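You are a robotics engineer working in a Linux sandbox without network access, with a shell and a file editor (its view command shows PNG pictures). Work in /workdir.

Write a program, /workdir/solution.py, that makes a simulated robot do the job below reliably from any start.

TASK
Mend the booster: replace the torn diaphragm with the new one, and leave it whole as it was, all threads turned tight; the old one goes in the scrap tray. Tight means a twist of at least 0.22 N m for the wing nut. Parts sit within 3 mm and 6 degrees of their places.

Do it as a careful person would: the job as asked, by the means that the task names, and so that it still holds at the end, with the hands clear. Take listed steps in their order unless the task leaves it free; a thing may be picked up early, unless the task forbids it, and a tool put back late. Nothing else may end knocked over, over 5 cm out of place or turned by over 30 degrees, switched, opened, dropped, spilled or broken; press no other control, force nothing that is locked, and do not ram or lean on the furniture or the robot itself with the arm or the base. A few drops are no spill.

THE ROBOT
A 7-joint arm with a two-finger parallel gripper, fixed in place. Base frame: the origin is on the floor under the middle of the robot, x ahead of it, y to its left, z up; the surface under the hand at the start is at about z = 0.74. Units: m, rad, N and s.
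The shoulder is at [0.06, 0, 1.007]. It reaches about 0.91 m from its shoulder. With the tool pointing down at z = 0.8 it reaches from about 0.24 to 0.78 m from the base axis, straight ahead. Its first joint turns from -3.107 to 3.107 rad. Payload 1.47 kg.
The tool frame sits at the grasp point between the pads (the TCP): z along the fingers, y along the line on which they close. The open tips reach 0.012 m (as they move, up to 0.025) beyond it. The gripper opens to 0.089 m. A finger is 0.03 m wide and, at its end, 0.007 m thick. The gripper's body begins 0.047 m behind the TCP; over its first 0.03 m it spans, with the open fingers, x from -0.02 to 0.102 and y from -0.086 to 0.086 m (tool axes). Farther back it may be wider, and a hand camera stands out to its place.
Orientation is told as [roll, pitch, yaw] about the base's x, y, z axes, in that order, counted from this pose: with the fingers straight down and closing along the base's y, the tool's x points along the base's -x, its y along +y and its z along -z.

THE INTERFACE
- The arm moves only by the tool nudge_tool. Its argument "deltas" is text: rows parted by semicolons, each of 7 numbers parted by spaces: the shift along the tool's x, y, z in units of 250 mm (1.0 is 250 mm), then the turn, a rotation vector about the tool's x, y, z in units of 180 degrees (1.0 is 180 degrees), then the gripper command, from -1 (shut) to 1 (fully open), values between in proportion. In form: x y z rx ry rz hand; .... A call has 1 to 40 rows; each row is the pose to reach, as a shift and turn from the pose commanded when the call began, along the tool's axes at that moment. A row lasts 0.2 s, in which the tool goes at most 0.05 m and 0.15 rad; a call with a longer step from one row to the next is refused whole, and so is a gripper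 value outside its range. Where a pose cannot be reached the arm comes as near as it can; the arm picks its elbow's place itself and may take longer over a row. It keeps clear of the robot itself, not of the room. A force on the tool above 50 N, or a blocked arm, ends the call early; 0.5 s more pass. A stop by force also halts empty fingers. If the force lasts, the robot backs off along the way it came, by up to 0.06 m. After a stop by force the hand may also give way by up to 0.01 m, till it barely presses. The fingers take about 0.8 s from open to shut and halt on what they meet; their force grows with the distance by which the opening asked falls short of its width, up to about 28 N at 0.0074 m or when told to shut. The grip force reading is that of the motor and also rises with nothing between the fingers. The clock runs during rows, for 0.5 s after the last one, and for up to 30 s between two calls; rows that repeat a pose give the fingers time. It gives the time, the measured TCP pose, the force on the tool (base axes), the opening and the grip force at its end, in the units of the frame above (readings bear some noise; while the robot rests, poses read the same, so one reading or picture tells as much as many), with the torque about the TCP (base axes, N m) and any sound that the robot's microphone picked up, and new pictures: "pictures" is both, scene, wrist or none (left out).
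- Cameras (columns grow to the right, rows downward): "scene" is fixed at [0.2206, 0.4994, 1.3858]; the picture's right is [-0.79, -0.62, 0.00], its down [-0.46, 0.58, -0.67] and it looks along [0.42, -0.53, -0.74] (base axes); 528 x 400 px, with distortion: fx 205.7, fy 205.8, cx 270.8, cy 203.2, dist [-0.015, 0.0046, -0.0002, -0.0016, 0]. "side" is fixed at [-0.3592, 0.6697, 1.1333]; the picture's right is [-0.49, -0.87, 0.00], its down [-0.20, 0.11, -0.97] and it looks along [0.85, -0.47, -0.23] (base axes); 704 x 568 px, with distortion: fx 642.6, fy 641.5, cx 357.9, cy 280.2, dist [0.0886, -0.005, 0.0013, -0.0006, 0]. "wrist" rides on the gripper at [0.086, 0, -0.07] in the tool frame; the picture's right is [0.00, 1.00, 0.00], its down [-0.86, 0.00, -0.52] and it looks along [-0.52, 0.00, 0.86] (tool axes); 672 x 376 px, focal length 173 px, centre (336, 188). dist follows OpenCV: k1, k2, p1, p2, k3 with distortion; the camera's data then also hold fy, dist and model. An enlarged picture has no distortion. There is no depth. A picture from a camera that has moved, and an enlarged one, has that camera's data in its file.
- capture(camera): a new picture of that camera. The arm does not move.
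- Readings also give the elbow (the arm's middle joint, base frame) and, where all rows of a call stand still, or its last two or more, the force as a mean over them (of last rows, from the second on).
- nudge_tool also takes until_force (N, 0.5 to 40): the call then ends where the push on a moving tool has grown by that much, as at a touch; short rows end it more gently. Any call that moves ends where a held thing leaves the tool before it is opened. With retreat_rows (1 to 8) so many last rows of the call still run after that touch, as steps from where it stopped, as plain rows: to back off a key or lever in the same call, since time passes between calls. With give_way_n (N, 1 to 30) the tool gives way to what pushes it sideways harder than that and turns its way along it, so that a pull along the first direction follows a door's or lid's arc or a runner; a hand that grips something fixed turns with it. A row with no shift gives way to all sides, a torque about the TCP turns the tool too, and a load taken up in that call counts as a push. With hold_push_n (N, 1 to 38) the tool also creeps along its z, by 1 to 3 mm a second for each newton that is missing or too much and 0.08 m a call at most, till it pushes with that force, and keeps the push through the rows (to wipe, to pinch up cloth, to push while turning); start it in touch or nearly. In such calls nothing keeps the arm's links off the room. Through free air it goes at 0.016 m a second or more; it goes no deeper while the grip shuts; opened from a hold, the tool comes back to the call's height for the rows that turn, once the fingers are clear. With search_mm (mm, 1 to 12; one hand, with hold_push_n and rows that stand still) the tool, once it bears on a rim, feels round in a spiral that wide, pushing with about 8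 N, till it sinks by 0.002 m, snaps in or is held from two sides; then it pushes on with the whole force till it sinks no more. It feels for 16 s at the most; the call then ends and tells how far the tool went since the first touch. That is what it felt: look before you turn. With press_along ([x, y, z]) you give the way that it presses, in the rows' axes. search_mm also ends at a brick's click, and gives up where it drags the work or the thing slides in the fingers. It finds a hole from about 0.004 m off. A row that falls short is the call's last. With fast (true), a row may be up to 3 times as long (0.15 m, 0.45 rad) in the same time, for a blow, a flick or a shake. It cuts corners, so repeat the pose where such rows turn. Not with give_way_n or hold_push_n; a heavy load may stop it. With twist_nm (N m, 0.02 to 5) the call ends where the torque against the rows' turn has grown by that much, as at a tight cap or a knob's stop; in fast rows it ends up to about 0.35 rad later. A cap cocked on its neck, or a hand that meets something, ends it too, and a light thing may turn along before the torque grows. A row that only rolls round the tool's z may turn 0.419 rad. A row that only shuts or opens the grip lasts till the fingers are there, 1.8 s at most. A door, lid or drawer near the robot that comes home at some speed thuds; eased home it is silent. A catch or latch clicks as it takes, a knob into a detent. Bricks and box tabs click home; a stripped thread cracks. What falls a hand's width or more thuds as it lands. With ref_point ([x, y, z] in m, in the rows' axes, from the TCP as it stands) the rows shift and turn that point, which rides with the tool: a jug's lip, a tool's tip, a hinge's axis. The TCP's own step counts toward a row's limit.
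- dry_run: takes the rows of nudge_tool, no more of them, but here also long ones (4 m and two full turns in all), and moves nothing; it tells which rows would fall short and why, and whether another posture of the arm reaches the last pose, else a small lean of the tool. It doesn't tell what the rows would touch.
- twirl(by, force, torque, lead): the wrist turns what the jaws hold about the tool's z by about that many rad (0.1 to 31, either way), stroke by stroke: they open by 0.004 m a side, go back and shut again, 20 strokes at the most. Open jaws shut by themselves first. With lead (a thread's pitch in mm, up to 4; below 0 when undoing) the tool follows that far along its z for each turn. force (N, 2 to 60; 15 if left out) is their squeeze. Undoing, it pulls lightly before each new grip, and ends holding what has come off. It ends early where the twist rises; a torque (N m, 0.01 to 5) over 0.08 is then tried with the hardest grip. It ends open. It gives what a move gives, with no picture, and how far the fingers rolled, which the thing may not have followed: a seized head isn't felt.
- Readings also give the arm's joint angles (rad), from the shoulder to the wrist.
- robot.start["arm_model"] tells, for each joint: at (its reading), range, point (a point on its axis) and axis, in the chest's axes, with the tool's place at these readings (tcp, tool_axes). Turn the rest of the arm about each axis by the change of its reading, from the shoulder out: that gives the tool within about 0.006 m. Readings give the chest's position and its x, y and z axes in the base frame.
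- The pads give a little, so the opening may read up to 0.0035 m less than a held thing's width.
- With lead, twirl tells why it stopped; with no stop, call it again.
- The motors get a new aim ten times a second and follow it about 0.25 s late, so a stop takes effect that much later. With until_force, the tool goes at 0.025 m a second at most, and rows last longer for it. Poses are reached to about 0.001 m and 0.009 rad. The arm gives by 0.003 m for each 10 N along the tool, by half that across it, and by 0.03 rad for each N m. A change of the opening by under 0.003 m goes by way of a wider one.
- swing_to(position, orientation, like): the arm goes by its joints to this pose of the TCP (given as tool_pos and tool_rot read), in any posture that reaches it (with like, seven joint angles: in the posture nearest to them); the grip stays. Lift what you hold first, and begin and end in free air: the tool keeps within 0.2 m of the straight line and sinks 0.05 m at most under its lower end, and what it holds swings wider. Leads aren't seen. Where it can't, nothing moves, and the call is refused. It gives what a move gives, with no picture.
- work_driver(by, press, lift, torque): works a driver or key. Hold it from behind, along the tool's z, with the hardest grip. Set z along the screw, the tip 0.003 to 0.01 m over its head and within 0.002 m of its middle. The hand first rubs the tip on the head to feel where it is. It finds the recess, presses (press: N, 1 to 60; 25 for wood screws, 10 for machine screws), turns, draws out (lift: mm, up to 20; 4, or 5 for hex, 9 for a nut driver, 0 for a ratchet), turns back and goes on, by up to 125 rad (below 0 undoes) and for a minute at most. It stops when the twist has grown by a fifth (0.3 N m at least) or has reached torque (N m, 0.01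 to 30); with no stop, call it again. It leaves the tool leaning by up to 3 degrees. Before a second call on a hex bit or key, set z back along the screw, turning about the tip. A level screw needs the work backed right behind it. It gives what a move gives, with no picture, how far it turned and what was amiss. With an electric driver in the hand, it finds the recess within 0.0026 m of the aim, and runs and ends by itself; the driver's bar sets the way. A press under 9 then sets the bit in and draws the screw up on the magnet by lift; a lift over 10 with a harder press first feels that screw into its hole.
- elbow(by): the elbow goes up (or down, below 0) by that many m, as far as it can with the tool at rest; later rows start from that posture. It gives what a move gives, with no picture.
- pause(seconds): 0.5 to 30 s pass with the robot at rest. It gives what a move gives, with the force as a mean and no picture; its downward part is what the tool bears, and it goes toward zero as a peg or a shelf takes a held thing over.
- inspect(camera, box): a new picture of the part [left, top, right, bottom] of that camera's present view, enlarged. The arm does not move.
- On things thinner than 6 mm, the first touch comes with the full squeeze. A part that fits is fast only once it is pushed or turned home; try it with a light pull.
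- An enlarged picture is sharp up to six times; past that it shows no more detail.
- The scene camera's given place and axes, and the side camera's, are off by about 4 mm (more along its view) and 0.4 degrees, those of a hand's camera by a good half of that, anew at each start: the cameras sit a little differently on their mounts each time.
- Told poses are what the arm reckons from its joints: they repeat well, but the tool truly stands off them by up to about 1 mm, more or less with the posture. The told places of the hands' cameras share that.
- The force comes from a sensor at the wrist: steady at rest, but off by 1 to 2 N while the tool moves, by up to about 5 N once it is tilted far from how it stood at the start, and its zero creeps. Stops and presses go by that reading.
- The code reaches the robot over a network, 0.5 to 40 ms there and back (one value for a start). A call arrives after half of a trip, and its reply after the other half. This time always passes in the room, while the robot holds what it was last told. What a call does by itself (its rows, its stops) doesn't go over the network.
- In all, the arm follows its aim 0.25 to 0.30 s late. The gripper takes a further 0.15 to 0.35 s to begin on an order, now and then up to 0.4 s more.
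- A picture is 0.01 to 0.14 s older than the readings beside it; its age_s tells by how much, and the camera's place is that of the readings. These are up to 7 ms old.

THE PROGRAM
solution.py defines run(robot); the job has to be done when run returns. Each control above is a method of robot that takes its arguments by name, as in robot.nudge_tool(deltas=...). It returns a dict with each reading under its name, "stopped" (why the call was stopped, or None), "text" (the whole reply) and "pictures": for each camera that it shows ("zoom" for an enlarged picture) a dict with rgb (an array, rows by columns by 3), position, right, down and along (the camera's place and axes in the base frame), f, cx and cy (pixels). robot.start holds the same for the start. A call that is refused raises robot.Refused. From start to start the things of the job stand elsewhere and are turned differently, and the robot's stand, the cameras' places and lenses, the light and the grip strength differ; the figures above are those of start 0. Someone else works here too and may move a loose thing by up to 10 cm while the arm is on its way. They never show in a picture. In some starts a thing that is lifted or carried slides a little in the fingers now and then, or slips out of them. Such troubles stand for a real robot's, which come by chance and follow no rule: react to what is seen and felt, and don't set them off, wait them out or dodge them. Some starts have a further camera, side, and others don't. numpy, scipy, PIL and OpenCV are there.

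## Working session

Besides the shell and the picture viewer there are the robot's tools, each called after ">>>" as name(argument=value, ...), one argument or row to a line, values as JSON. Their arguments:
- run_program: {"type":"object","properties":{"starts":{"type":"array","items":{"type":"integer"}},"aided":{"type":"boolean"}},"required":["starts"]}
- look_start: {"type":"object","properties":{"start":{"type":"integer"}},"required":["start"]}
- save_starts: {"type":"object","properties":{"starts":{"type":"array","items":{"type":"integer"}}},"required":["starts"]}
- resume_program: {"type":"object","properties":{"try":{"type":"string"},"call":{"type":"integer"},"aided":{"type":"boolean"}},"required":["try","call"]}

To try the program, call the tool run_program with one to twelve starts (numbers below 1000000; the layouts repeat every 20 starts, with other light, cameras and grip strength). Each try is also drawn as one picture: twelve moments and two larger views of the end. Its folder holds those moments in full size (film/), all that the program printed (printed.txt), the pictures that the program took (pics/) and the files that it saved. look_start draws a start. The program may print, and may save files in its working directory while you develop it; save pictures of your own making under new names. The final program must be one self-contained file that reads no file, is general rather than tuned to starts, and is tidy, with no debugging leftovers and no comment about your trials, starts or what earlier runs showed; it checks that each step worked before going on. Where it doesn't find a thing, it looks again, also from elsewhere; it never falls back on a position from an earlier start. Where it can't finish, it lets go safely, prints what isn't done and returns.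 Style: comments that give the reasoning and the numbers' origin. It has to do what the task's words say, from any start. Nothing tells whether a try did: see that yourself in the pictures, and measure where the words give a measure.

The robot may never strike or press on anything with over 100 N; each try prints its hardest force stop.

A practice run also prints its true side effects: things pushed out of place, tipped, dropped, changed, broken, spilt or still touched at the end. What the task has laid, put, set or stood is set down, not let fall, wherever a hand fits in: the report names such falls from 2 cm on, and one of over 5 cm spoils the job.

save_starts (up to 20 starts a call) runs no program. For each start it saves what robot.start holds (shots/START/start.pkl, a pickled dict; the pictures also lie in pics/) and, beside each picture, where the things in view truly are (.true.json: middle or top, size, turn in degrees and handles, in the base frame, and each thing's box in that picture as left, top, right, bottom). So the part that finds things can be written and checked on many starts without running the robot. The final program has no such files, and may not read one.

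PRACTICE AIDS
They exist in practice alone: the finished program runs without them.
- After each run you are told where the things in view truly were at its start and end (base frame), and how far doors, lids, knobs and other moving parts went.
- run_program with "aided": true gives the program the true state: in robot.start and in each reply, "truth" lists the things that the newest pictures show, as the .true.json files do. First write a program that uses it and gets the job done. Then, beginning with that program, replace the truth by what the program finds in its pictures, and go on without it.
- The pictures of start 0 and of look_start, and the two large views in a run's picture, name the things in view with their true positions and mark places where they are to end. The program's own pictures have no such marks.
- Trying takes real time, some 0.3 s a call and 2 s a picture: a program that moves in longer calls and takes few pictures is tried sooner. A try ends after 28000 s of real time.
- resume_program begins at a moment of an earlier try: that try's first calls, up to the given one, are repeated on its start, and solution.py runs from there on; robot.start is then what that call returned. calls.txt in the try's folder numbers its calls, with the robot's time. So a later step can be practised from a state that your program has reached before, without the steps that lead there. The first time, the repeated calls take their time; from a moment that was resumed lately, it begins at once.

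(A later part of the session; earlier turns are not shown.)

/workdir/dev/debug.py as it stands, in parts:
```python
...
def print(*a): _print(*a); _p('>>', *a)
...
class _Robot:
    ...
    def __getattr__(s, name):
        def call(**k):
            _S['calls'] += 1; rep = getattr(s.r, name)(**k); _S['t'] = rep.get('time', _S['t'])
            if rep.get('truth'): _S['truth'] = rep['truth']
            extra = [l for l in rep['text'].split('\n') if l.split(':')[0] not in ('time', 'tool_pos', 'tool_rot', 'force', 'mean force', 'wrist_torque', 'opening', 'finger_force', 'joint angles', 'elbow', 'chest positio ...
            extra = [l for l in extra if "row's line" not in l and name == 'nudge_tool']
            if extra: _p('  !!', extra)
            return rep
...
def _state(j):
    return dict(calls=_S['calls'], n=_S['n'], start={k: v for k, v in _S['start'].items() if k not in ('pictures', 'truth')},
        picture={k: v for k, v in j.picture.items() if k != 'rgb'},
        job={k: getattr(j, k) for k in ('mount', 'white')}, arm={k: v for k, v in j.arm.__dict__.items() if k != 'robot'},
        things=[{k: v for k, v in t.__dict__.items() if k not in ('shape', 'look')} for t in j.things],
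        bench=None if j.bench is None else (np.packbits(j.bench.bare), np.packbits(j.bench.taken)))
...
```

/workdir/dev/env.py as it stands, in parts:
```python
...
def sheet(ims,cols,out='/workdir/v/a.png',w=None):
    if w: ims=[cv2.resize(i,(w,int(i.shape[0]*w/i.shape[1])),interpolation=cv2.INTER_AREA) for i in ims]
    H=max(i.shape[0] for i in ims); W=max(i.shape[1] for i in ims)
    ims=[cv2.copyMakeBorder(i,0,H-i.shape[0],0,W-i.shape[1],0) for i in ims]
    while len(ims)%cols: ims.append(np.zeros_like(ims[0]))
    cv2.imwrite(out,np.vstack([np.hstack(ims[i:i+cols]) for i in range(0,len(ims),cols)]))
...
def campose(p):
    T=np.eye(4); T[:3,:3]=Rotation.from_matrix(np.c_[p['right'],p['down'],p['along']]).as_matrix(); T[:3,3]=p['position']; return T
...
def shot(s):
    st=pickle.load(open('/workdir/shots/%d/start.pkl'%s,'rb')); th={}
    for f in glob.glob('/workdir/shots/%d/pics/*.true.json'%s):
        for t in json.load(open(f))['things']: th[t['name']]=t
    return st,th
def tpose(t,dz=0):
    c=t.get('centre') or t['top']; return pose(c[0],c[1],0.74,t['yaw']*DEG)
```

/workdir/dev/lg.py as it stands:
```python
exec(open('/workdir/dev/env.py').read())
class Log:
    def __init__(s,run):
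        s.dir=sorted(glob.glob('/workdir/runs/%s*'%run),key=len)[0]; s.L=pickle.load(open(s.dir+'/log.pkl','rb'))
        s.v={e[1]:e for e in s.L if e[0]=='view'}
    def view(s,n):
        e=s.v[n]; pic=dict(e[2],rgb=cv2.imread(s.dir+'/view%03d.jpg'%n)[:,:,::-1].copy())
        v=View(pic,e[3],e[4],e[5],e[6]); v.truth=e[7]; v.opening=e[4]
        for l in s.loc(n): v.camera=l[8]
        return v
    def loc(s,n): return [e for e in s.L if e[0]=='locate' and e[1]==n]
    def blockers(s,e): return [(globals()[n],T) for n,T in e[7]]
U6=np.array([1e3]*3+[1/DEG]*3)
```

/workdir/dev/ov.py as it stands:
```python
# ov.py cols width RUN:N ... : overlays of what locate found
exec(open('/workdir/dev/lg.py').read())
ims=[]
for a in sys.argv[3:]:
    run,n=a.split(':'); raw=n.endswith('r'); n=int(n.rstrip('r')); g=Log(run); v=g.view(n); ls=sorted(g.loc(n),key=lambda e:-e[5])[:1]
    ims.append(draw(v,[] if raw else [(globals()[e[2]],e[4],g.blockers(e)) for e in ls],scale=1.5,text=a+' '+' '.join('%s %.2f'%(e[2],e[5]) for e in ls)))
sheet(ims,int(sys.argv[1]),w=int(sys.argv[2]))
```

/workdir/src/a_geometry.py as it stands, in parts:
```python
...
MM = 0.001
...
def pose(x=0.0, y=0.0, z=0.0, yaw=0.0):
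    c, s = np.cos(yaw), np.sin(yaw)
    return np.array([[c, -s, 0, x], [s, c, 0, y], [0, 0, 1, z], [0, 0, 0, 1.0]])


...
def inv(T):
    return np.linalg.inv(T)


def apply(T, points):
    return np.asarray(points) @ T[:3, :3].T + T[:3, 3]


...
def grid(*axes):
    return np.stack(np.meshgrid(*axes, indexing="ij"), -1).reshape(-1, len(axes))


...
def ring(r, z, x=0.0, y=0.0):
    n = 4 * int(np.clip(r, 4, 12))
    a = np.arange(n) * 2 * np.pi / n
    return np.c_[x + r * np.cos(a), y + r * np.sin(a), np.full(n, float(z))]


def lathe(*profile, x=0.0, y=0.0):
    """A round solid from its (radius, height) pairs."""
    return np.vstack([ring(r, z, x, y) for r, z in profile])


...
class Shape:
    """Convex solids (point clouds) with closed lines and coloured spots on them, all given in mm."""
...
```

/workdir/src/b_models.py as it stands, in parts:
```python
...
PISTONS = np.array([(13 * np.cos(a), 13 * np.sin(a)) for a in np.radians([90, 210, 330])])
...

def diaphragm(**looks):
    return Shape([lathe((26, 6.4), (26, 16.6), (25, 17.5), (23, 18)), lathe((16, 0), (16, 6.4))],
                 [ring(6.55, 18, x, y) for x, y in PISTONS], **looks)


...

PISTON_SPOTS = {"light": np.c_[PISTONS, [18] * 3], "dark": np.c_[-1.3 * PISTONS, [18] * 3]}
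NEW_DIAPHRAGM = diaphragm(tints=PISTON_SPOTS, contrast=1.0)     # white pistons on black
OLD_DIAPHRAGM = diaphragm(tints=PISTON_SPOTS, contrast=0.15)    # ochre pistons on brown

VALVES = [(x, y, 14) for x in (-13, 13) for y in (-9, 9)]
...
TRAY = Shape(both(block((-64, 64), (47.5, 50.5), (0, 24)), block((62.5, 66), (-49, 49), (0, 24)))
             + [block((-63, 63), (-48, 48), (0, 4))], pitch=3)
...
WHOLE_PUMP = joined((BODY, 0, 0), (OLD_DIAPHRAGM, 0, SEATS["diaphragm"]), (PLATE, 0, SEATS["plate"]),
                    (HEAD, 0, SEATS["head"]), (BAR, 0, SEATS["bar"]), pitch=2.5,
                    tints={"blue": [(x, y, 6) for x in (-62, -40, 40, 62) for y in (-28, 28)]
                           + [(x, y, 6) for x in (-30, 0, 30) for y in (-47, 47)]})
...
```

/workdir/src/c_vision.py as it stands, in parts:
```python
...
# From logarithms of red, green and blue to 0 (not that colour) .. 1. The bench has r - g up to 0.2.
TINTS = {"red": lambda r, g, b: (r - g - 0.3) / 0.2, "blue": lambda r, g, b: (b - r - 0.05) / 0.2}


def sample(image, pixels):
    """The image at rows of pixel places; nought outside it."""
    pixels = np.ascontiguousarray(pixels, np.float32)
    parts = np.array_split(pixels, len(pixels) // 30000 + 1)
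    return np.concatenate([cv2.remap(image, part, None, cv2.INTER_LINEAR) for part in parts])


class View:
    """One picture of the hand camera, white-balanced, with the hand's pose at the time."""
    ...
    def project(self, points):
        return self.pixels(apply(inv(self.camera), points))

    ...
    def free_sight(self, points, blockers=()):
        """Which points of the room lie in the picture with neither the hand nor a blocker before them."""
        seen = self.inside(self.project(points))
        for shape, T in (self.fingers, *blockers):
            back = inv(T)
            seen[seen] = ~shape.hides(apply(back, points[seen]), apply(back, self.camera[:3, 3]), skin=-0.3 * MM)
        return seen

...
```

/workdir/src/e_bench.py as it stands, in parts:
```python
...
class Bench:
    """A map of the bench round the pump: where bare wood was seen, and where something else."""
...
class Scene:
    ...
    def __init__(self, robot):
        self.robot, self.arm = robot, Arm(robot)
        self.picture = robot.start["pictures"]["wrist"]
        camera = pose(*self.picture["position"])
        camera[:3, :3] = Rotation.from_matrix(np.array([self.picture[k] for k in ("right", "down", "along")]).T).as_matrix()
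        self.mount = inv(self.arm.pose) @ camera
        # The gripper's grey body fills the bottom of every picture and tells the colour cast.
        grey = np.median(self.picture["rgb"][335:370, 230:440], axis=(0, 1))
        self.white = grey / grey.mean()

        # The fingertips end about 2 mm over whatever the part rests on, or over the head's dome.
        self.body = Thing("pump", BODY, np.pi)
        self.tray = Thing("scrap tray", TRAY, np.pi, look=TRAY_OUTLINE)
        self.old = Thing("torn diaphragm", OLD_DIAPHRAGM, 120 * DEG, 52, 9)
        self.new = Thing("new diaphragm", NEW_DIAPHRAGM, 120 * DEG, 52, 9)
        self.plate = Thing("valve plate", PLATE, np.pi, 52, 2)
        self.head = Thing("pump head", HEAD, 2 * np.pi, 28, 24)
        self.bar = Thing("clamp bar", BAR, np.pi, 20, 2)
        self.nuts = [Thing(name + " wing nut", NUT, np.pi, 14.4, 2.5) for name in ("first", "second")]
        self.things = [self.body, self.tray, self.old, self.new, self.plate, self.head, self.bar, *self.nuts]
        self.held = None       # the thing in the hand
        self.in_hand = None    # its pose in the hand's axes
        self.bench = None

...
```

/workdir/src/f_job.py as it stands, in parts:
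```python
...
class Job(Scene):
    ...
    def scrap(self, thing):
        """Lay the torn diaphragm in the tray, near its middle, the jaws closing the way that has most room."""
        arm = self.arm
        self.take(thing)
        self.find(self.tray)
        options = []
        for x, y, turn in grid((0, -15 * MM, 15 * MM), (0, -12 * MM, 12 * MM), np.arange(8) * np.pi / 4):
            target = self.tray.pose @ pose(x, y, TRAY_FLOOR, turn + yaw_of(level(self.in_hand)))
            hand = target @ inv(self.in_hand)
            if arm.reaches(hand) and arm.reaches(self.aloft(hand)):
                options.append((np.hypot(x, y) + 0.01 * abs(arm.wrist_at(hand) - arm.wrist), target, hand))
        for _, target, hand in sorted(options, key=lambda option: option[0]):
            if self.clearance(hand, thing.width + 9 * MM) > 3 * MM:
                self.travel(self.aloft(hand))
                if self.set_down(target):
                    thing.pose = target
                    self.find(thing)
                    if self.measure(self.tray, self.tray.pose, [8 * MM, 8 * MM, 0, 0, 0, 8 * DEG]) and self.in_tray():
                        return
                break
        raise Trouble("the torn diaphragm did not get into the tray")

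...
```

View /workdir/v/a.png

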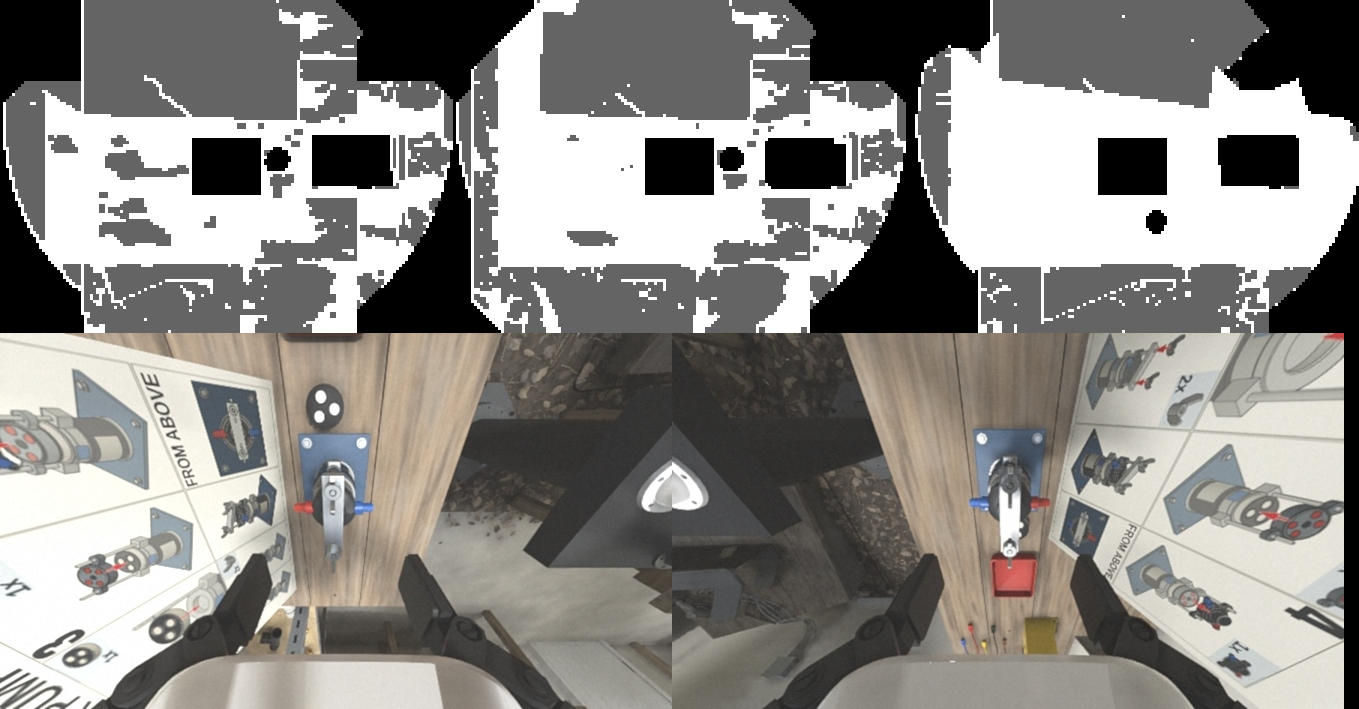

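```bash
cd /workdir; export OMP_NUM_THREADS=1; cat > dev/b1.py <<'E'
exec(open('/workdir/dev/env.py').read())
ims=[]
for s in range(20):
    st,th=shot(s); p=st['pictures']['wrist']; grey=np.median(p['rgb'][335:370,230:440],axis=(0,1))
    hand=pose(*st['tool_pos']); hand[:3,:3]=Rotation.from_euler('xyz',st['tool_rot']).as_matrix()
    v=View(p,hand,0.0888,inv(hand)@campose(p),grey/grey.mean()); pump=tpose(th['pump head']); b=Bench(pump)
    loc=apply(inv(pump),b.cells); bl=[(WHOLE_PUMP,pump),(TRAY,tpose(th['scrap tray']))]+([(NEW_DIAPHRAGM,tpose(th['diaphragm']))] if 'diaphragm' in th else [])
    seen=(np.linalg.norm((b.cells-v.camera[:3,3])[:,:2],axis=1)<0.55); seen[seen]=v.free_sight(b.cells[seen],bl)
    L=np.log(sample(v.smooth,v.project(b.cells)[None])[0]+5)
    wood=seen&(loc[:,0]>-.34)&(loc[:,0]<.42)&(loc[:,1]>-.18)&(loc[:,1]<.08); leaf=seen&(loc[:,1]>.2)&(np.abs(loc[:,0])<.1); off=seen&(loc[:,1]<-.22)
    q=lambda m,a,b_: np.percentile(L[m,a]-(L[m,b_] if b_ is not None else 0),[2,50,98]).round(2) if m.sum()>20 else None
    print(s,'wood rg',q(wood,0,1),'gb',q(wood,1,2),'g',q(wood,1,None),'| leaf rg',q(leaf,0,1),'gb',q(leaf,1,2),'g',q(leaf,1,None))
    g=grid(np.arange(0.25,-0.3,-0.0025),np.arange(-.45,.5,.0025),[0])[:,[1,0,2]]
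    im=sample(v.smooth,v.project(apply(pump,g)).reshape(220,-1,2))[:,:,::-1].clip(0,255).astype('u1').copy(); cv2.putText(im,str(s),(4,16),0,0.55,(0,255,255),1); ims.append(im)
sheet(ims,4)
E
python3 dev/b1.py
```

```text
Traceback (most recent call last):
  File "/workdir/dev/b1.py", line 7, in <module>
    loc=apply(inv(pump),b.cells); bl=[(WHOLE_PUMP,pump),(TRAY,tpose(th['scrap tray']))]+([(NEW_DIAPHRAGM,tpose(th['diaphragm']))] if 'diaphragm' in th else [])
                                                                    ~~^^^^^^^^^^^^^^
KeyError: 'scrap tray'
```

View /workdir/v/a.png

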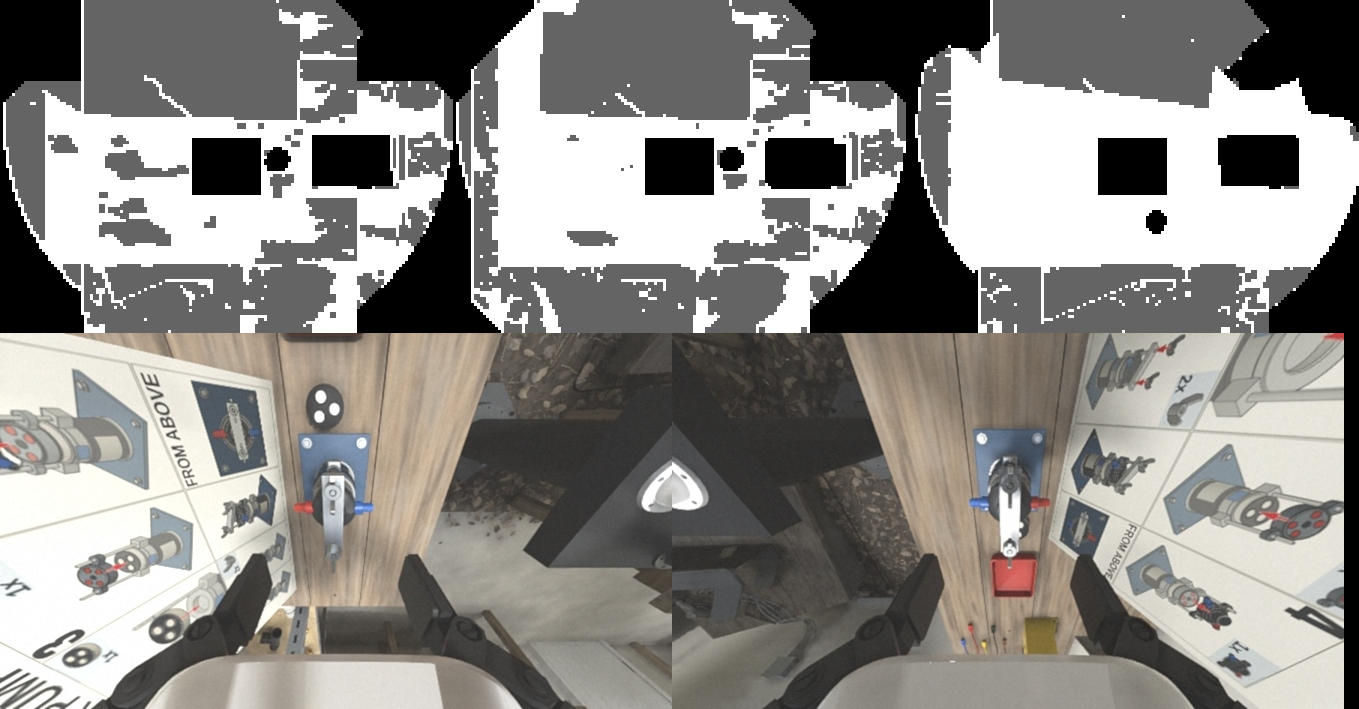

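```bash
cd /workdir; export OMP_NUM_THREADS=1; python3 -c "
exec(open('/workdir/dev/env.py').read())
st,th=shot(0); print(list(th))"; sed -i "s/(TRAY,tpose(th\['scrap tray'\]))\]/]+[(TRAY,tpose(t)) for k,t in th.items() if 'tray' in k]/; s/pump),\]+/pump)]+/" dev/b1.py; python3 dev/b1.py && echo ok
```

```text
['diaphragm', 'valve plate', 'pump head', 'clamp bar', 'wing nut', 'torn diaphragm', 'scrap']
0 wood rg [0.05 0.09 0.7 ] gb [0.03 0.1  0.13] g [4.07 4.6  4.81] | leaf rg [-0.1   0.    0.07] gb [-0.09  0.05  0.09] g [4.18 4.97 5.11]
1 wood rg [0.08 0.11 0.14] gb [0.1  0.14 0.16] g [4.54 4.79 4.99] | leaf rg [0.02 0.03 0.03] gb [0.07 0.08 0.09] g [5.09 5.13 5.19]
2 wood rg [0.06 0.1  0.14] gb [0.06 0.11 0.14] g [4.45 4.74 5.02] | leaf rg [-0.12  0.01  0.02] gb [-0.11  0.03  0.04] g [4.31 5.25 5.37]
3 wood rg [0.05 0.09 0.11] gb [0.05 0.11 0.13] g [4.72 5.12 5.37] | leaf rg [-0.05 -0.01  0.02] gb [-0.04  0.02  0.04] g [5.   5.46 5.52]
4 wood rg [0.07 0.1  0.75] gb [0.07 0.13 0.16] g [4.22 4.9  5.04] | leaf rg [-0.11 -0.01  0.  ] gb [-0.08  0.04  0.07] g [4.32 4.89 5.36]
5 wood rg [0.07 0.13 0.15] gb [0.05 0.13 0.16] g [4.68 4.97 5.36] | leaf rg None gb None g None
6 wood rg [0.08 0.1  0.16] gb [0.07 0.13 0.15] g [4.46 4.87 4.97] | leaf rg [0.01 0.09 0.11] gb [0.07 0.13 0.14] g [4.74 4.86 5.2 ]
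7 wood rg [0.06 0.11 0.14] gb [0.06 0.12 0.15] g [4.59 4.96 5.16] | leaf rg [-0.03 -0.    0.05] gb [-0.01  0.02  0.05] g [4.82 5.41 5.45]
8 wood rg [0.08 0.11 0.79] gb [0.07 0.14 0.16] g [4.4  5.1  5.24] | leaf rg [-0.02  0.02  0.09] gb [0.01 0.06 0.12] g [5.01 5.27 5.41]
9 wood rg [0.03 0.06 0.68] gb [-0.01  0.07  0.11] g [4.14 4.74 5.08] | leaf rg None gb None g None
10 wood rg [0.09 0.12 0.73] gb [0.09 0.16 0.19] g [4.21 4.77 5.02] | leaf rg None gb None g None
11 wood rg [0.08 0.11 0.21] gb [0.07 0.13 0.16] g [4.39 5.04 5.2 ] | leaf rg [0.   0.   0.01] gb [0.03 0.03 0.04] g [5.18 5.42 5.44]
12 wood rg [0.04 0.08 0.69] gb [0.02 0.09 0.12] g [4.22 4.79 5.2 ] | leaf rg None gb None g None
13 wood rg [0.06 0.08 0.76] gb [0.02 0.08 0.11] g [4.64 5.22 5.31] | leaf rg None gb None g None
14 wood rg [0.07 0.11 0.72] gb [0.03 0.11 0.13] g [4.22 4.85 5.04] | leaf rg [-0.05 -0.    0.02] gb [-0.07  0.02  0.05] g [4.35 5.26 5.33]
15 wood rg [0.09 0.12 0.13] gb [0.09 0.14 0.16] g [4.8  4.96 5.07] | leaf rg None gb None g None
16 wood rg [0.06 0.09 0.72] gb [0.03 0.1  0.12] g [4.22 4.86 5.02] | leaf rg [-0.06 -0.    0.04] gb [-0.08  0.02  0.03] g [4.35 5.29 5.36]
17 wood rg [0.08 0.1  0.12] gb [0.06 0.12 0.15] g [4.69 5.04 5.21] | leaf rg None gb None g None
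18 wood rg [0.06 0.1  0.74] gb [0.03 0.11 0.14] g [4.46 5.16 5.33] | leaf rg [-0.05 -0.03  0.11] gb [-0.07 -0.    0.12] g [5.09 5.42 5.54]
19 wood rg [0.08 0.13 0.82] gb [0.09 0.16 0.19] g [4.45 5.13 5.36] | leaf rg [-0.01  0.02  0.04] gb [0.03 0.06 0.08] g [5.17 5.49 5.55]
ok
```

View /workdir/v/a.png

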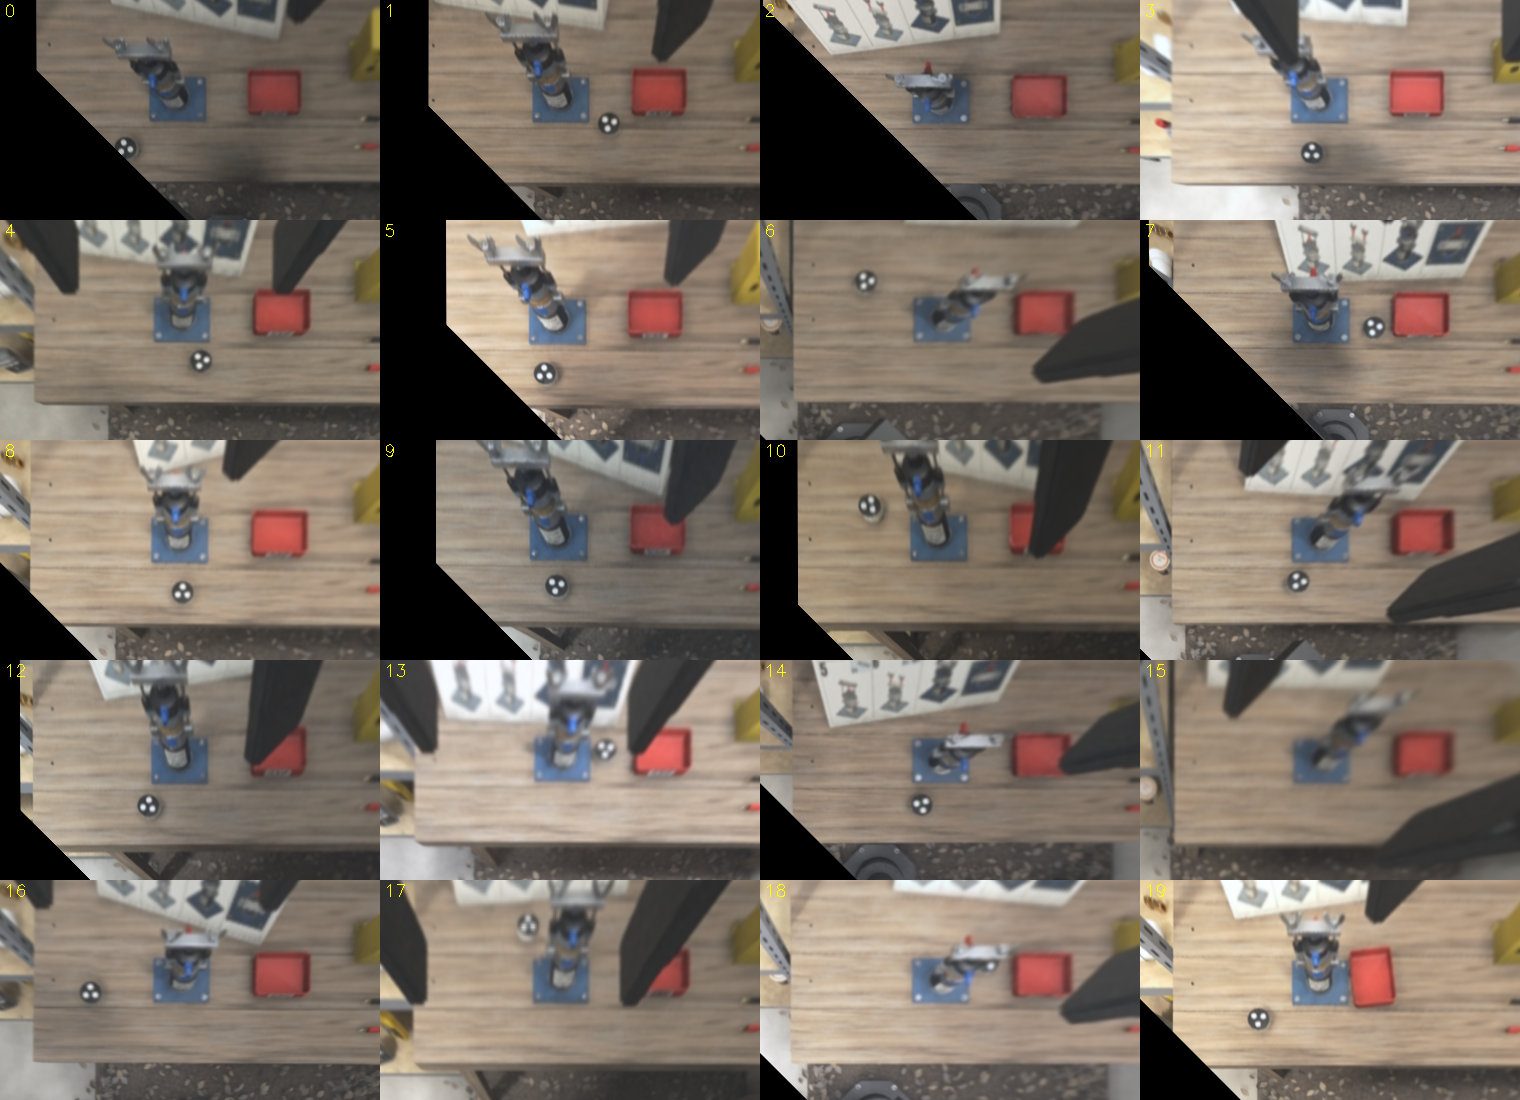

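```bash
cd /workdir; for r in 013_start1 013_start3 013_start10 014_start4 014_start6 014_start7 014_start8 014_start11 014_start12 014_start14 014_start15; do echo $r; python3 - $r <<'E'
import sys,re
out=[]
for l in open('/workdir/runs/%s/printed.txt'%sys.argv[1]):
    if re.search(r'c\d+ +tighten',l): out.append([])
    elif out and 'turn_nut' in l: out[-1].append(re.search(r'Tz(-?[\d.]+)',l).group(1).replace('0.','.'))
    elif out and 'mean_twist' in l: out[-1].append('M%.2f'%float(l.split('->')[1]))
for o in out: print('  ',len(o),' '.join(o[-26:]))
E
done
```

```text
013_start1
   27 .03 .02 .01 .01 -.01 -.05 .03 .04 .09 .09 .10 .19 .12 .17 .21 .21 .31 M0.22 .35 M0.24 .39 M0.28 .41 M0.28 .48 M0.35
   22 M-0.03 .01 -.09 .12 .08 .13 .20 .09 .17 .21 .25 .34 M0.19 .36 M0.21 .42 M0.29 .24 .46 M0.29 .46 M0.34
   5 M-0.03 .00 -.11 .46 M0.38
013_start3
   23 M0.01 .13 .06 -.03 .01 .07 .09 .09 .08 .14 .24 .27 .22 .21 .26 .33 M0.25 .34 M0.24 .37 M0.26 .46 M0.34
   23 M0.02 .04 .00 .23 .20 .15 .21 .25 .20 .40 M0.24 .30 M0.24 .35 M0.27 .30 M0.28 .50 M0.30 .36 M0.29 .43 M0.40
   7 M0.01 .05 -.08 .39 M0.34 .70 M0.55
013_start10
   24 M-0.02 .06 .03 .02 -.01 -.06 .05 .06 .07 .07 .07 .08 .16 .21 .21 .20 .36 M0.25 .30 M0.23 .37 M0.28 .40 M0.31
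   17 M-0.01 -.01 -.03 .16 .16 .12 .23 .17 .29 M0.20 .22 .36 M0.26 .38 M0.25 .50 M0.33
   5 M-0.01 -.01 -.07 .47 M0.40
014_start4
   31 .06 .05 .08 .05 .01 -.02 .08 .09 .14 .14 .07 .11 .19 .23 .27 .28 .30 M0.23 .36 M0.24 .32 M0.24 .37 M0.32 .45 M0.38
   26 M0.01 .05 .00 .25 .13 .30 M0.18 .24 .26 .33 M0.19 .30 M0.19 .25 .25 .33 M0.25 .29 .34 M0.26 .31 M0.33 .36 M0.28 .44 M0.42
   5 M0.01 .06 -.06 .37 M0.35
014_start6
   29 .03 -.04 .06 .10 .09 .12 .06 .14 .20 .11 .24 .31 M0.21 .21 .34 M0.21 .34 M0.23 .37 M0.25 .50 M0.29 .36 M0.30 .50 M0.38
   18 M0.00 .01 -.05 .27 .28 .27 .25 .19 .20 .24 .42 M0.26 .43 M0.23 .51 M0.30 .39 M0.35
   7 M-0.01 .03 -.12 .35 M0.26 .68 M0.53
014_start7
   28 .03 .03 .03 -.02 -.04 .04 .11 .11 .07 .15 .14 .21 .23 .15 .29 M0.22 .37 M0.24 .39 M0.24 .44 M0.30 .35 M0.29 .51 M0.36
   22 M0.00 .02 -.07 .23 .25 .22 .16 .19 .31 M0.19 .23 .41 M0.28 .32 M0.27 .30 M0.20 .28 .32 M0.26 .44 M0.37
   7 M-0.01 -.02 -.03 .38 M0.32 .76 M0.56
014_start8
   26 M0.01 .09 .11 .08 .06 .03 .01 .09 .09 .10 .14 .14 .16 .15 .17 .24 .24 .29 .30 M0.24 .35 M0.27 .39 M0.28 .44 M0.35
   22 M0.01 .02 -.03 .22 .23 .22 .24 .32 M0.19 .27 .21 .26 .41 M0.25 .36 M0.27 .44 M0.29 .39 M0.33 .45 M0.36
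   5 M0.01 .03 -.01 .39 M0.36
014_start11
   26 M0.01 .09 .06 .07 .01 -.04 .05 .06 .05 .11 .15 .10 .23 .12 .14 .21 .32 M0.24 .41 M0.29 .43 M0.32 .36 M0.33 .50 M0.36
   16 M0.01 .05 -.07 .19 .21 .26 .24 .24 .20 .21 .46 M0.25 .32 M0.22 .52 M0.41
   7 M0.00 .02 -.13 .40 M0.30 .70 M0.57
014_start12
   25 M-0.01 .04 .02 .00 -.02 .03 .05 .07 .10 .06 .13 .09 .10 .24 .22 .24 .38 M0.25 .27 .37 M0.29 .37 M0.32 .52 M0.33
   25 M0.00 .01 -.06 .21 .20 .23 .22 .29 M0.22 .33 M0.18 .30 M0.23 .42 M0.29 .34 M0.27 .50 M0.33 .36 M0.31 .41 M0.33 .53 M0.38
   5 M0.00 .05 -.01 .34 M0.36
014_start14
   27 .09 .02 .01 -.03 .05 .05 .07 .12 .11 .18 .15 .20 .21 .26 .31 M0.22 .30 M0.23 .33 M0.28 .33 M0.26 .38 M0.29 .44 M0.38
   19 M-0.01 -.05 -.03 .23 .18 .21 .16 .32 M0.25 .31 M0.21 .30 M0.27 .45 M0.30 .37 M0.29 .46 M0.37
   7 M-0.01 .02 -.01 .35 M0.31 .70 M0.51
014_start15
   24 M0.00 .09 .01 .01 -.04 .02 .08 .10 .09 .10 .12 .12 .12 .20 .19 .25 .35 M0.26 .35 M0.28 .39 M0.29 .48 M0.34
   19 M0.00 .00 -.05 .17 .22 .18 .16 .19 .33 M0.23 .21 .31 M0.18 .38 M0.24 .46 M0.32 .47 M0.35
   5 M0.00 -.05 -.08 .46 M0.38
```

```bash
cd /workdir; export OMP_NUM_THREADS=1; cat > /tmp/y.py <<'E'
exec(open('/workdir/dev/lg.py').read())
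for r in sorted(glob.glob('/workdir/runs/01[34]_*')):
    g=Log(r.split('/')[-1]); out={'OLD_DIAPHRAGM':[],'NEW_DIAPHRAGM':[]}
    for e in g.L:
        if e[0]=='locate' and e[2] in out and e[5]>0.55 and g.v[e[1]][2]['f']>200:
            v=g.view(e[1]); sh=globals()[e[2]]
            c={k:np.median(np.log(sample(v.smooth,v.project(apply(e[4],s*MM))[None])[0]+5),axis=0) for k,s in sh.tints.items()}
            out[e[2]].append((c['light'][1]-c['dark'][1],c['light'][0]-c['light'][2],c['dark'][0]-c['dark'][2]))
    print(r[-10:],*[(k[:3],np.min(o,0).round(2),np.max(o,0).round(2)) for k,o in out.items() if o])
E
python3 /tmp/y.py; python3 dev/ov.py 3 520 014_start2:33r 014_start2:34 014_start9:36r 014_start13:9r 014_start4:15r 014_start9:62r
```

```text
013_start1 ('OLD', array([0.17, 0.43, 0.13], dtype=float32), array([0.35, 0.53, 0.25], dtype=float32)) ('NEW', array([0.9 , 0.04, 0.01], dtype=float32), array([1.23, 0.08, 0.04], dtype=float32))
13_start10 ('OLD', array([0.17, 0.45, 0.14], dtype=float32), array([0.38, 0.59, 0.27], dtype=float32)) ('NEW', array([ 0.94,  0.07, -0.02], dtype=float32), array([1.26, 0.12, 0.03], dtype=float32))
13_start13 ('OLD', array([0.28, 0.33, 0.05], dtype=float32), array([0.44, 0.45, 0.18], dtype=float32)) ('NEW', array([ 1.02, -0.06, -0.06], dtype=float32), array([ 1.18, -0.01, -0.06], dtype=float32))
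013_start3 ('OLD', array([0.26, 0.34, 0.07], dtype=float32), array([0.43, 0.49, 0.2 ], dtype=float32)) ('NEW', array([ 0.91, -0.08, -0.08], dtype=float32), array([ 1.13,  0.03, -0.07], dtype=float32))
14_start11 ('OLD', array([0.14, 0.44, 0.14], dtype=float32), array([0.38, 0.53, 0.23], dtype=float32)) ('NEW', array([ 0.87, -0.05, -0.03], dtype=float32), array([1.2 , 0.08, 0.  ], dtype=float32))
14_start12 ('OLD', array([0.23, 0.32, 0.07], dtype=float32), array([0.41, 0.47, 0.15], dtype=float32)) ('NEW', array([ 1.03, -0.04, -0.08], dtype=float32), array([ 1.2 ,  0.02, -0.05], dtype=float32))
14_start13
14_start14 ('OLD', array([0.19, 0.35, 0.09], dtype=float32), array([0.41, 0.53, 0.21], dtype=float32)) ('NEW', array([ 0.84, -0.01, -0.08], dtype=float32), array([ 1.22,  0.08, -0.03], dtype=float32))
14_start15 ('OLD', array([0.2 , 0.42, 0.14], dtype=float32), array([0.37, 0.56, 0.25], dtype=float32)) ('NEW', array([ 0.98,  0.05, -0.01], dtype=float32), array([1.22, 0.11, 0.01], dtype=float32))
014_start2 ('OLD', array([ 0.36,  0.04, -0.05], dtype=float32), array([1.26, 0.52, 0.21], dtype=float32)) ('NEW', array([ 0.84,  0.02, -0.06], dtype=float32), array([1.23, 0.08, 0.01], dtype=float32))
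014_start4 ('OLD', array([0.15, 0.41, 0.13], dtype=float32), array([0.39, 0.54, 0.21], dtype=float32)) ('NEW', array([ 0.79,  0.02, -0.03], dtype=float32), array([1.25, 0.06, 0.01], dtype=float32))
014_start5 ('OLD', array([0.29, 0.46, 0.15], dtype=float32), array([0.47, 0.58, 0.26], dtype=float32)) ('NEW', array([ 1.05, -0.13, -0.03], dtype=float32), array([ 1.16,  0.09, -0.  ], dtype=float32))
014_start6 ('OLD', array([0.14, 0.35, 0.17], dtype=float32), array([0.39, 0.56, 0.24], dtype=float32)) ('NEW', array([ 0.8 ,  0.04, -0.05], dtype=float32), array([1.19, 0.09, 0.02], dtype=float32))
014_start7 ('OLD', array([0.14, 0.39, 0.11], dtype=float32), array([0.37, 0.52, 0.23], dtype=float32)) ('NEW', array([ 0.81, -0.03, -0.08], dtype=float32), array([ 1.23,  0.09, -0.03], dtype=float32))
014_start8 ('OLD', array([0.19, 0.42, 0.14], dtype=float32), array([0.41, 0.56, 0.24], dtype=float32)) ('NEW', array([ 0.85,  0.03, -0.01], dtype=float32), array([1.21, 0.07, 0.03], dtype=float32))
014_start9 ('OLD', array([0.18, 0.33, 0.03], dtype=float32), array([0.4 , 0.45, 0.15], dtype=float32)) ('NEW', array([ 0.97, -0.1 , -0.15], dtype=float32), array([ 1.21,  0.02, -0.11], dtype=float32))
```

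View /workdir/v/a.png

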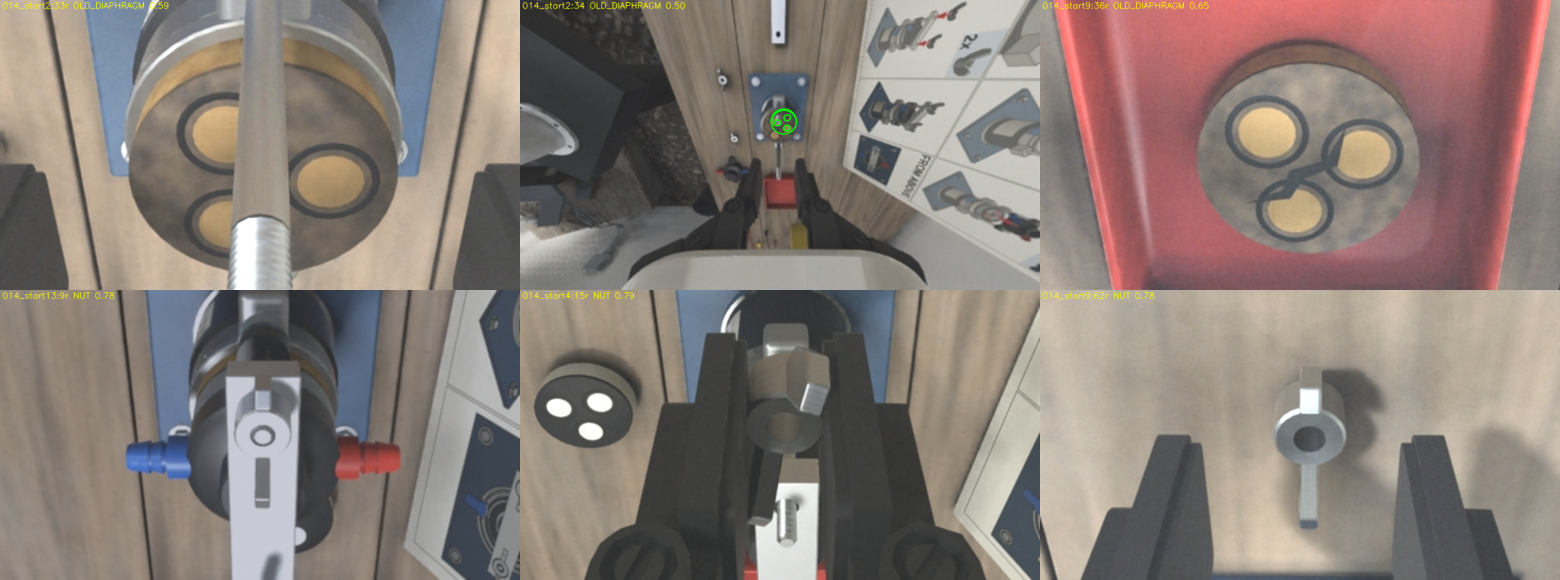

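```bash
cd /workdir; cp -r src /tmp/src_014; python3 - <<'E'
import re
def sub(f,a,b):
    s=open(f).read(); assert s.count(a)==1,(f,a,s.count(a)); open(f,'w').write(s.replace(a,b))
B,C,D,E,F=['src/'+n for n in ('b_models.py','c_vision.py','d_arm.py','e_bench.py','f_job.py')]
sub(B,'''PISTON_SPOTS = {"light": np.c_[PISTONS, [18] * 3], "dark": np.c_[-1.3 * PISTONS, [18] * 3]}
NEW_DIAPHRAGM = diaphragm(tints=PISTON_SPOTS, contrast=1.0)     # white pistons on black
OLD_DIAPHRAGM = diaphragm(tints=PISTON_SPOTS, contrast=0.15)    # ochre pistons on brown
''','''NEW_DIAPHRAGM = diaphragm("white", contrast=1.0)     # white pistons on black
OLD_DIAPHRAGM = diaphragm("ochre", contrast=0.15)    # ochre pistons on brown
''')
sub(B,'''def diaphragm(**looks):
    return Shape([lathe((26, 6.4), (26, 16.6), (25, 17.5), (23, 18)), lathe((16, 0), (16, 6.4))],
                 [ring(6.55, 18, x, y) for x, y in PISTONS], **looks)
''','''def diaphragm(colour, contrast):
    on, between = np.c_[PISTONS, [18] * 3], np.c_[-1.3 * PISTONS, [18] * 3]
    return Shape([lathe((26, 6.4), (26, 16.6), (25, 17.5), (23, 18)), lathe((16, 0), (16, 6.4))],
                 [ring(6.55, 18, x, y) for x, y in PISTONS], {colour: on, "light": on, "dark": between}, contrast)
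''')
sub(C,'''TINTS = {"red": lambda r, g, b: (r - g - 0.3) / 0.2, "blue": lambda r, g, b: (b - r - 0.05) / 0.2}
''','''# Old pistons have r - b of 0.32 or more, new ones of 0.12 or less.
TINTS = {"red": lambda r, g, b: (r - g - 0.3) / 0.2, "blue": lambda r, g, b: (b - r - 0.05) / 0.2,
         "ochre": lambda r, g, b: (r - b - 0.18) / 0.1, "white": lambda r, g, b: (b - r + 0.28) / 0.1}
''')
E
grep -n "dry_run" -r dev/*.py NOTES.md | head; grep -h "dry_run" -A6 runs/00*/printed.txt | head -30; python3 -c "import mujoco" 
```

```text
(no output)
```

```bash
cd /workdir; python3 -c "import mujoco; print(mujoco.__version__)"; python3 -m pip list 2>/dev/null | head -50; cat dev/lib0.py | head -40; tail -5 runs/014_start4/calls.txt | cut -c1-200
```

```text
3.10.0
import numpy as np, cv2, pickle, json
from scipy.spatial.transform import Rotation as Rot
R0=np.diag([-1.,1,-1])
def rmat(rpy): return Rot.from_euler('xyz',rpy).as_matrix()@R0
def down(yaw,pitch=0.0):
    return Rot.from_euler('z',yaw).as_matrix()@Rot.from_euler('y',pitch).as_matrix()@R0
class Arm:
    def __init__(s,robot):
        s.r=robot; s.last=robot.start; s.g=1.0
        s.p=np.array(robot.start['tool_pos']); s.R=rmat(robot.start['tool_rot'])
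    def upd(s,rep):
        s.last=rep; return rep
    def meas(s): return np.array(s.last['tool_pos']), rmat(s.last['tool_rot'])
    def rows(s,p,R,g,step=0.045,rstep=0.14,hold=0):
        d=s.R.T@(np.array(p)-s.p); rv=Rot.from_matrix(s.R.T@R).as_rotvec()
        n=int(max(1,np.ceil(np.linalg.norm(d)/step),np.ceil(np.linalg.norm(rv)/rstep)))
        rows=[list(d*k/n/0.25)+list(rv*k/n/np.pi)+[g] for k in range(1,n+1)]
        rows+=rows[-1:]*hold
        return ';'.join(' '.join('%.6f'%v for v in r) for r in rows)
    def go(s,p=None,R=None,g=None,step=0.045,rstep=0.14,hold=0,**kw):
        p=s.p if p is None else np.array(p,float); R=s.R if R is None else R; g=s.g if g is None else g
        rep=s.r.nudge_tool(deltas=s.rows(p,R,g,step,rstep,hold),**kw); s.upd(rep); s.g=g
        if rep['stopped'] or 'hold_push_n' in kw or 'give_way_n' in kw: s.p,s.R=s.meas()
        else: s.p,s.R=p,R
        return rep
    def say(s,tag=''):
        print('##',tag,s.last['text'].replace('\n',' | '))
def proj(pic,P):
    d=np.atleast_2d(P)-pic['position']; z=d@pic['along']
    return np.stack([pic['cx']+pic['f']*(d@pic['right'])/z,pic['cy']+pic.get('fy',pic['f'])*(d@pic['down'])/z],-1)
def zoom_at(robot,pic,P,half,cam='wrist'):
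    u,v=proj(pic,P)[0]; H,W=pic['rgb'].shape[:2]
    b=[int(max(0,u-half)),int(max(0,v-half)),int(min(W,u+half)),int(min(H,v+half))]
    return robot.inspect(camera=cam,box=b)
def truth(rep,name): return [t for t in rep['truth'] if t['name']==name]
def G(w): return float(np.clip(w/0.0888*2-1,-1,1))
def nuts(rep): return [(t['centre'],t['yaw'],t['tilt']) for t in truth(rep,'wing nut')]
def brief(r):
    return 't%.1f p%s rot%s F%s mF%s T%s w%.4f ff%.1f j7 %.2f st=%s'%(r['time'],r['tool_pos'],r['tool_rot'],r['force'],r.get('mean force'),r['wrist_torque'],r['opening'],r['finger_force'],r['joint angles'][6],r['stopped'])+''.join(' ['+l+']' for l in r['text'].split('\n') if not l.split(':')[0] in('time','tool_pos','tool_rot','force','mean force','wrist_torque','opening','finger_force','joint angles','elbow','chest position','chest axes',"joints allow a turn about the tool's z of"))
def fmt(rows): return ';'.join(' '.join('%.6f'%v for v in r) for r in rows)
523 977.3 s pause
524 978.3 s pause
525 980.1 s nudge_tool
526 981.0 s nudge_tool
527 984.1 s nudge_tool
```

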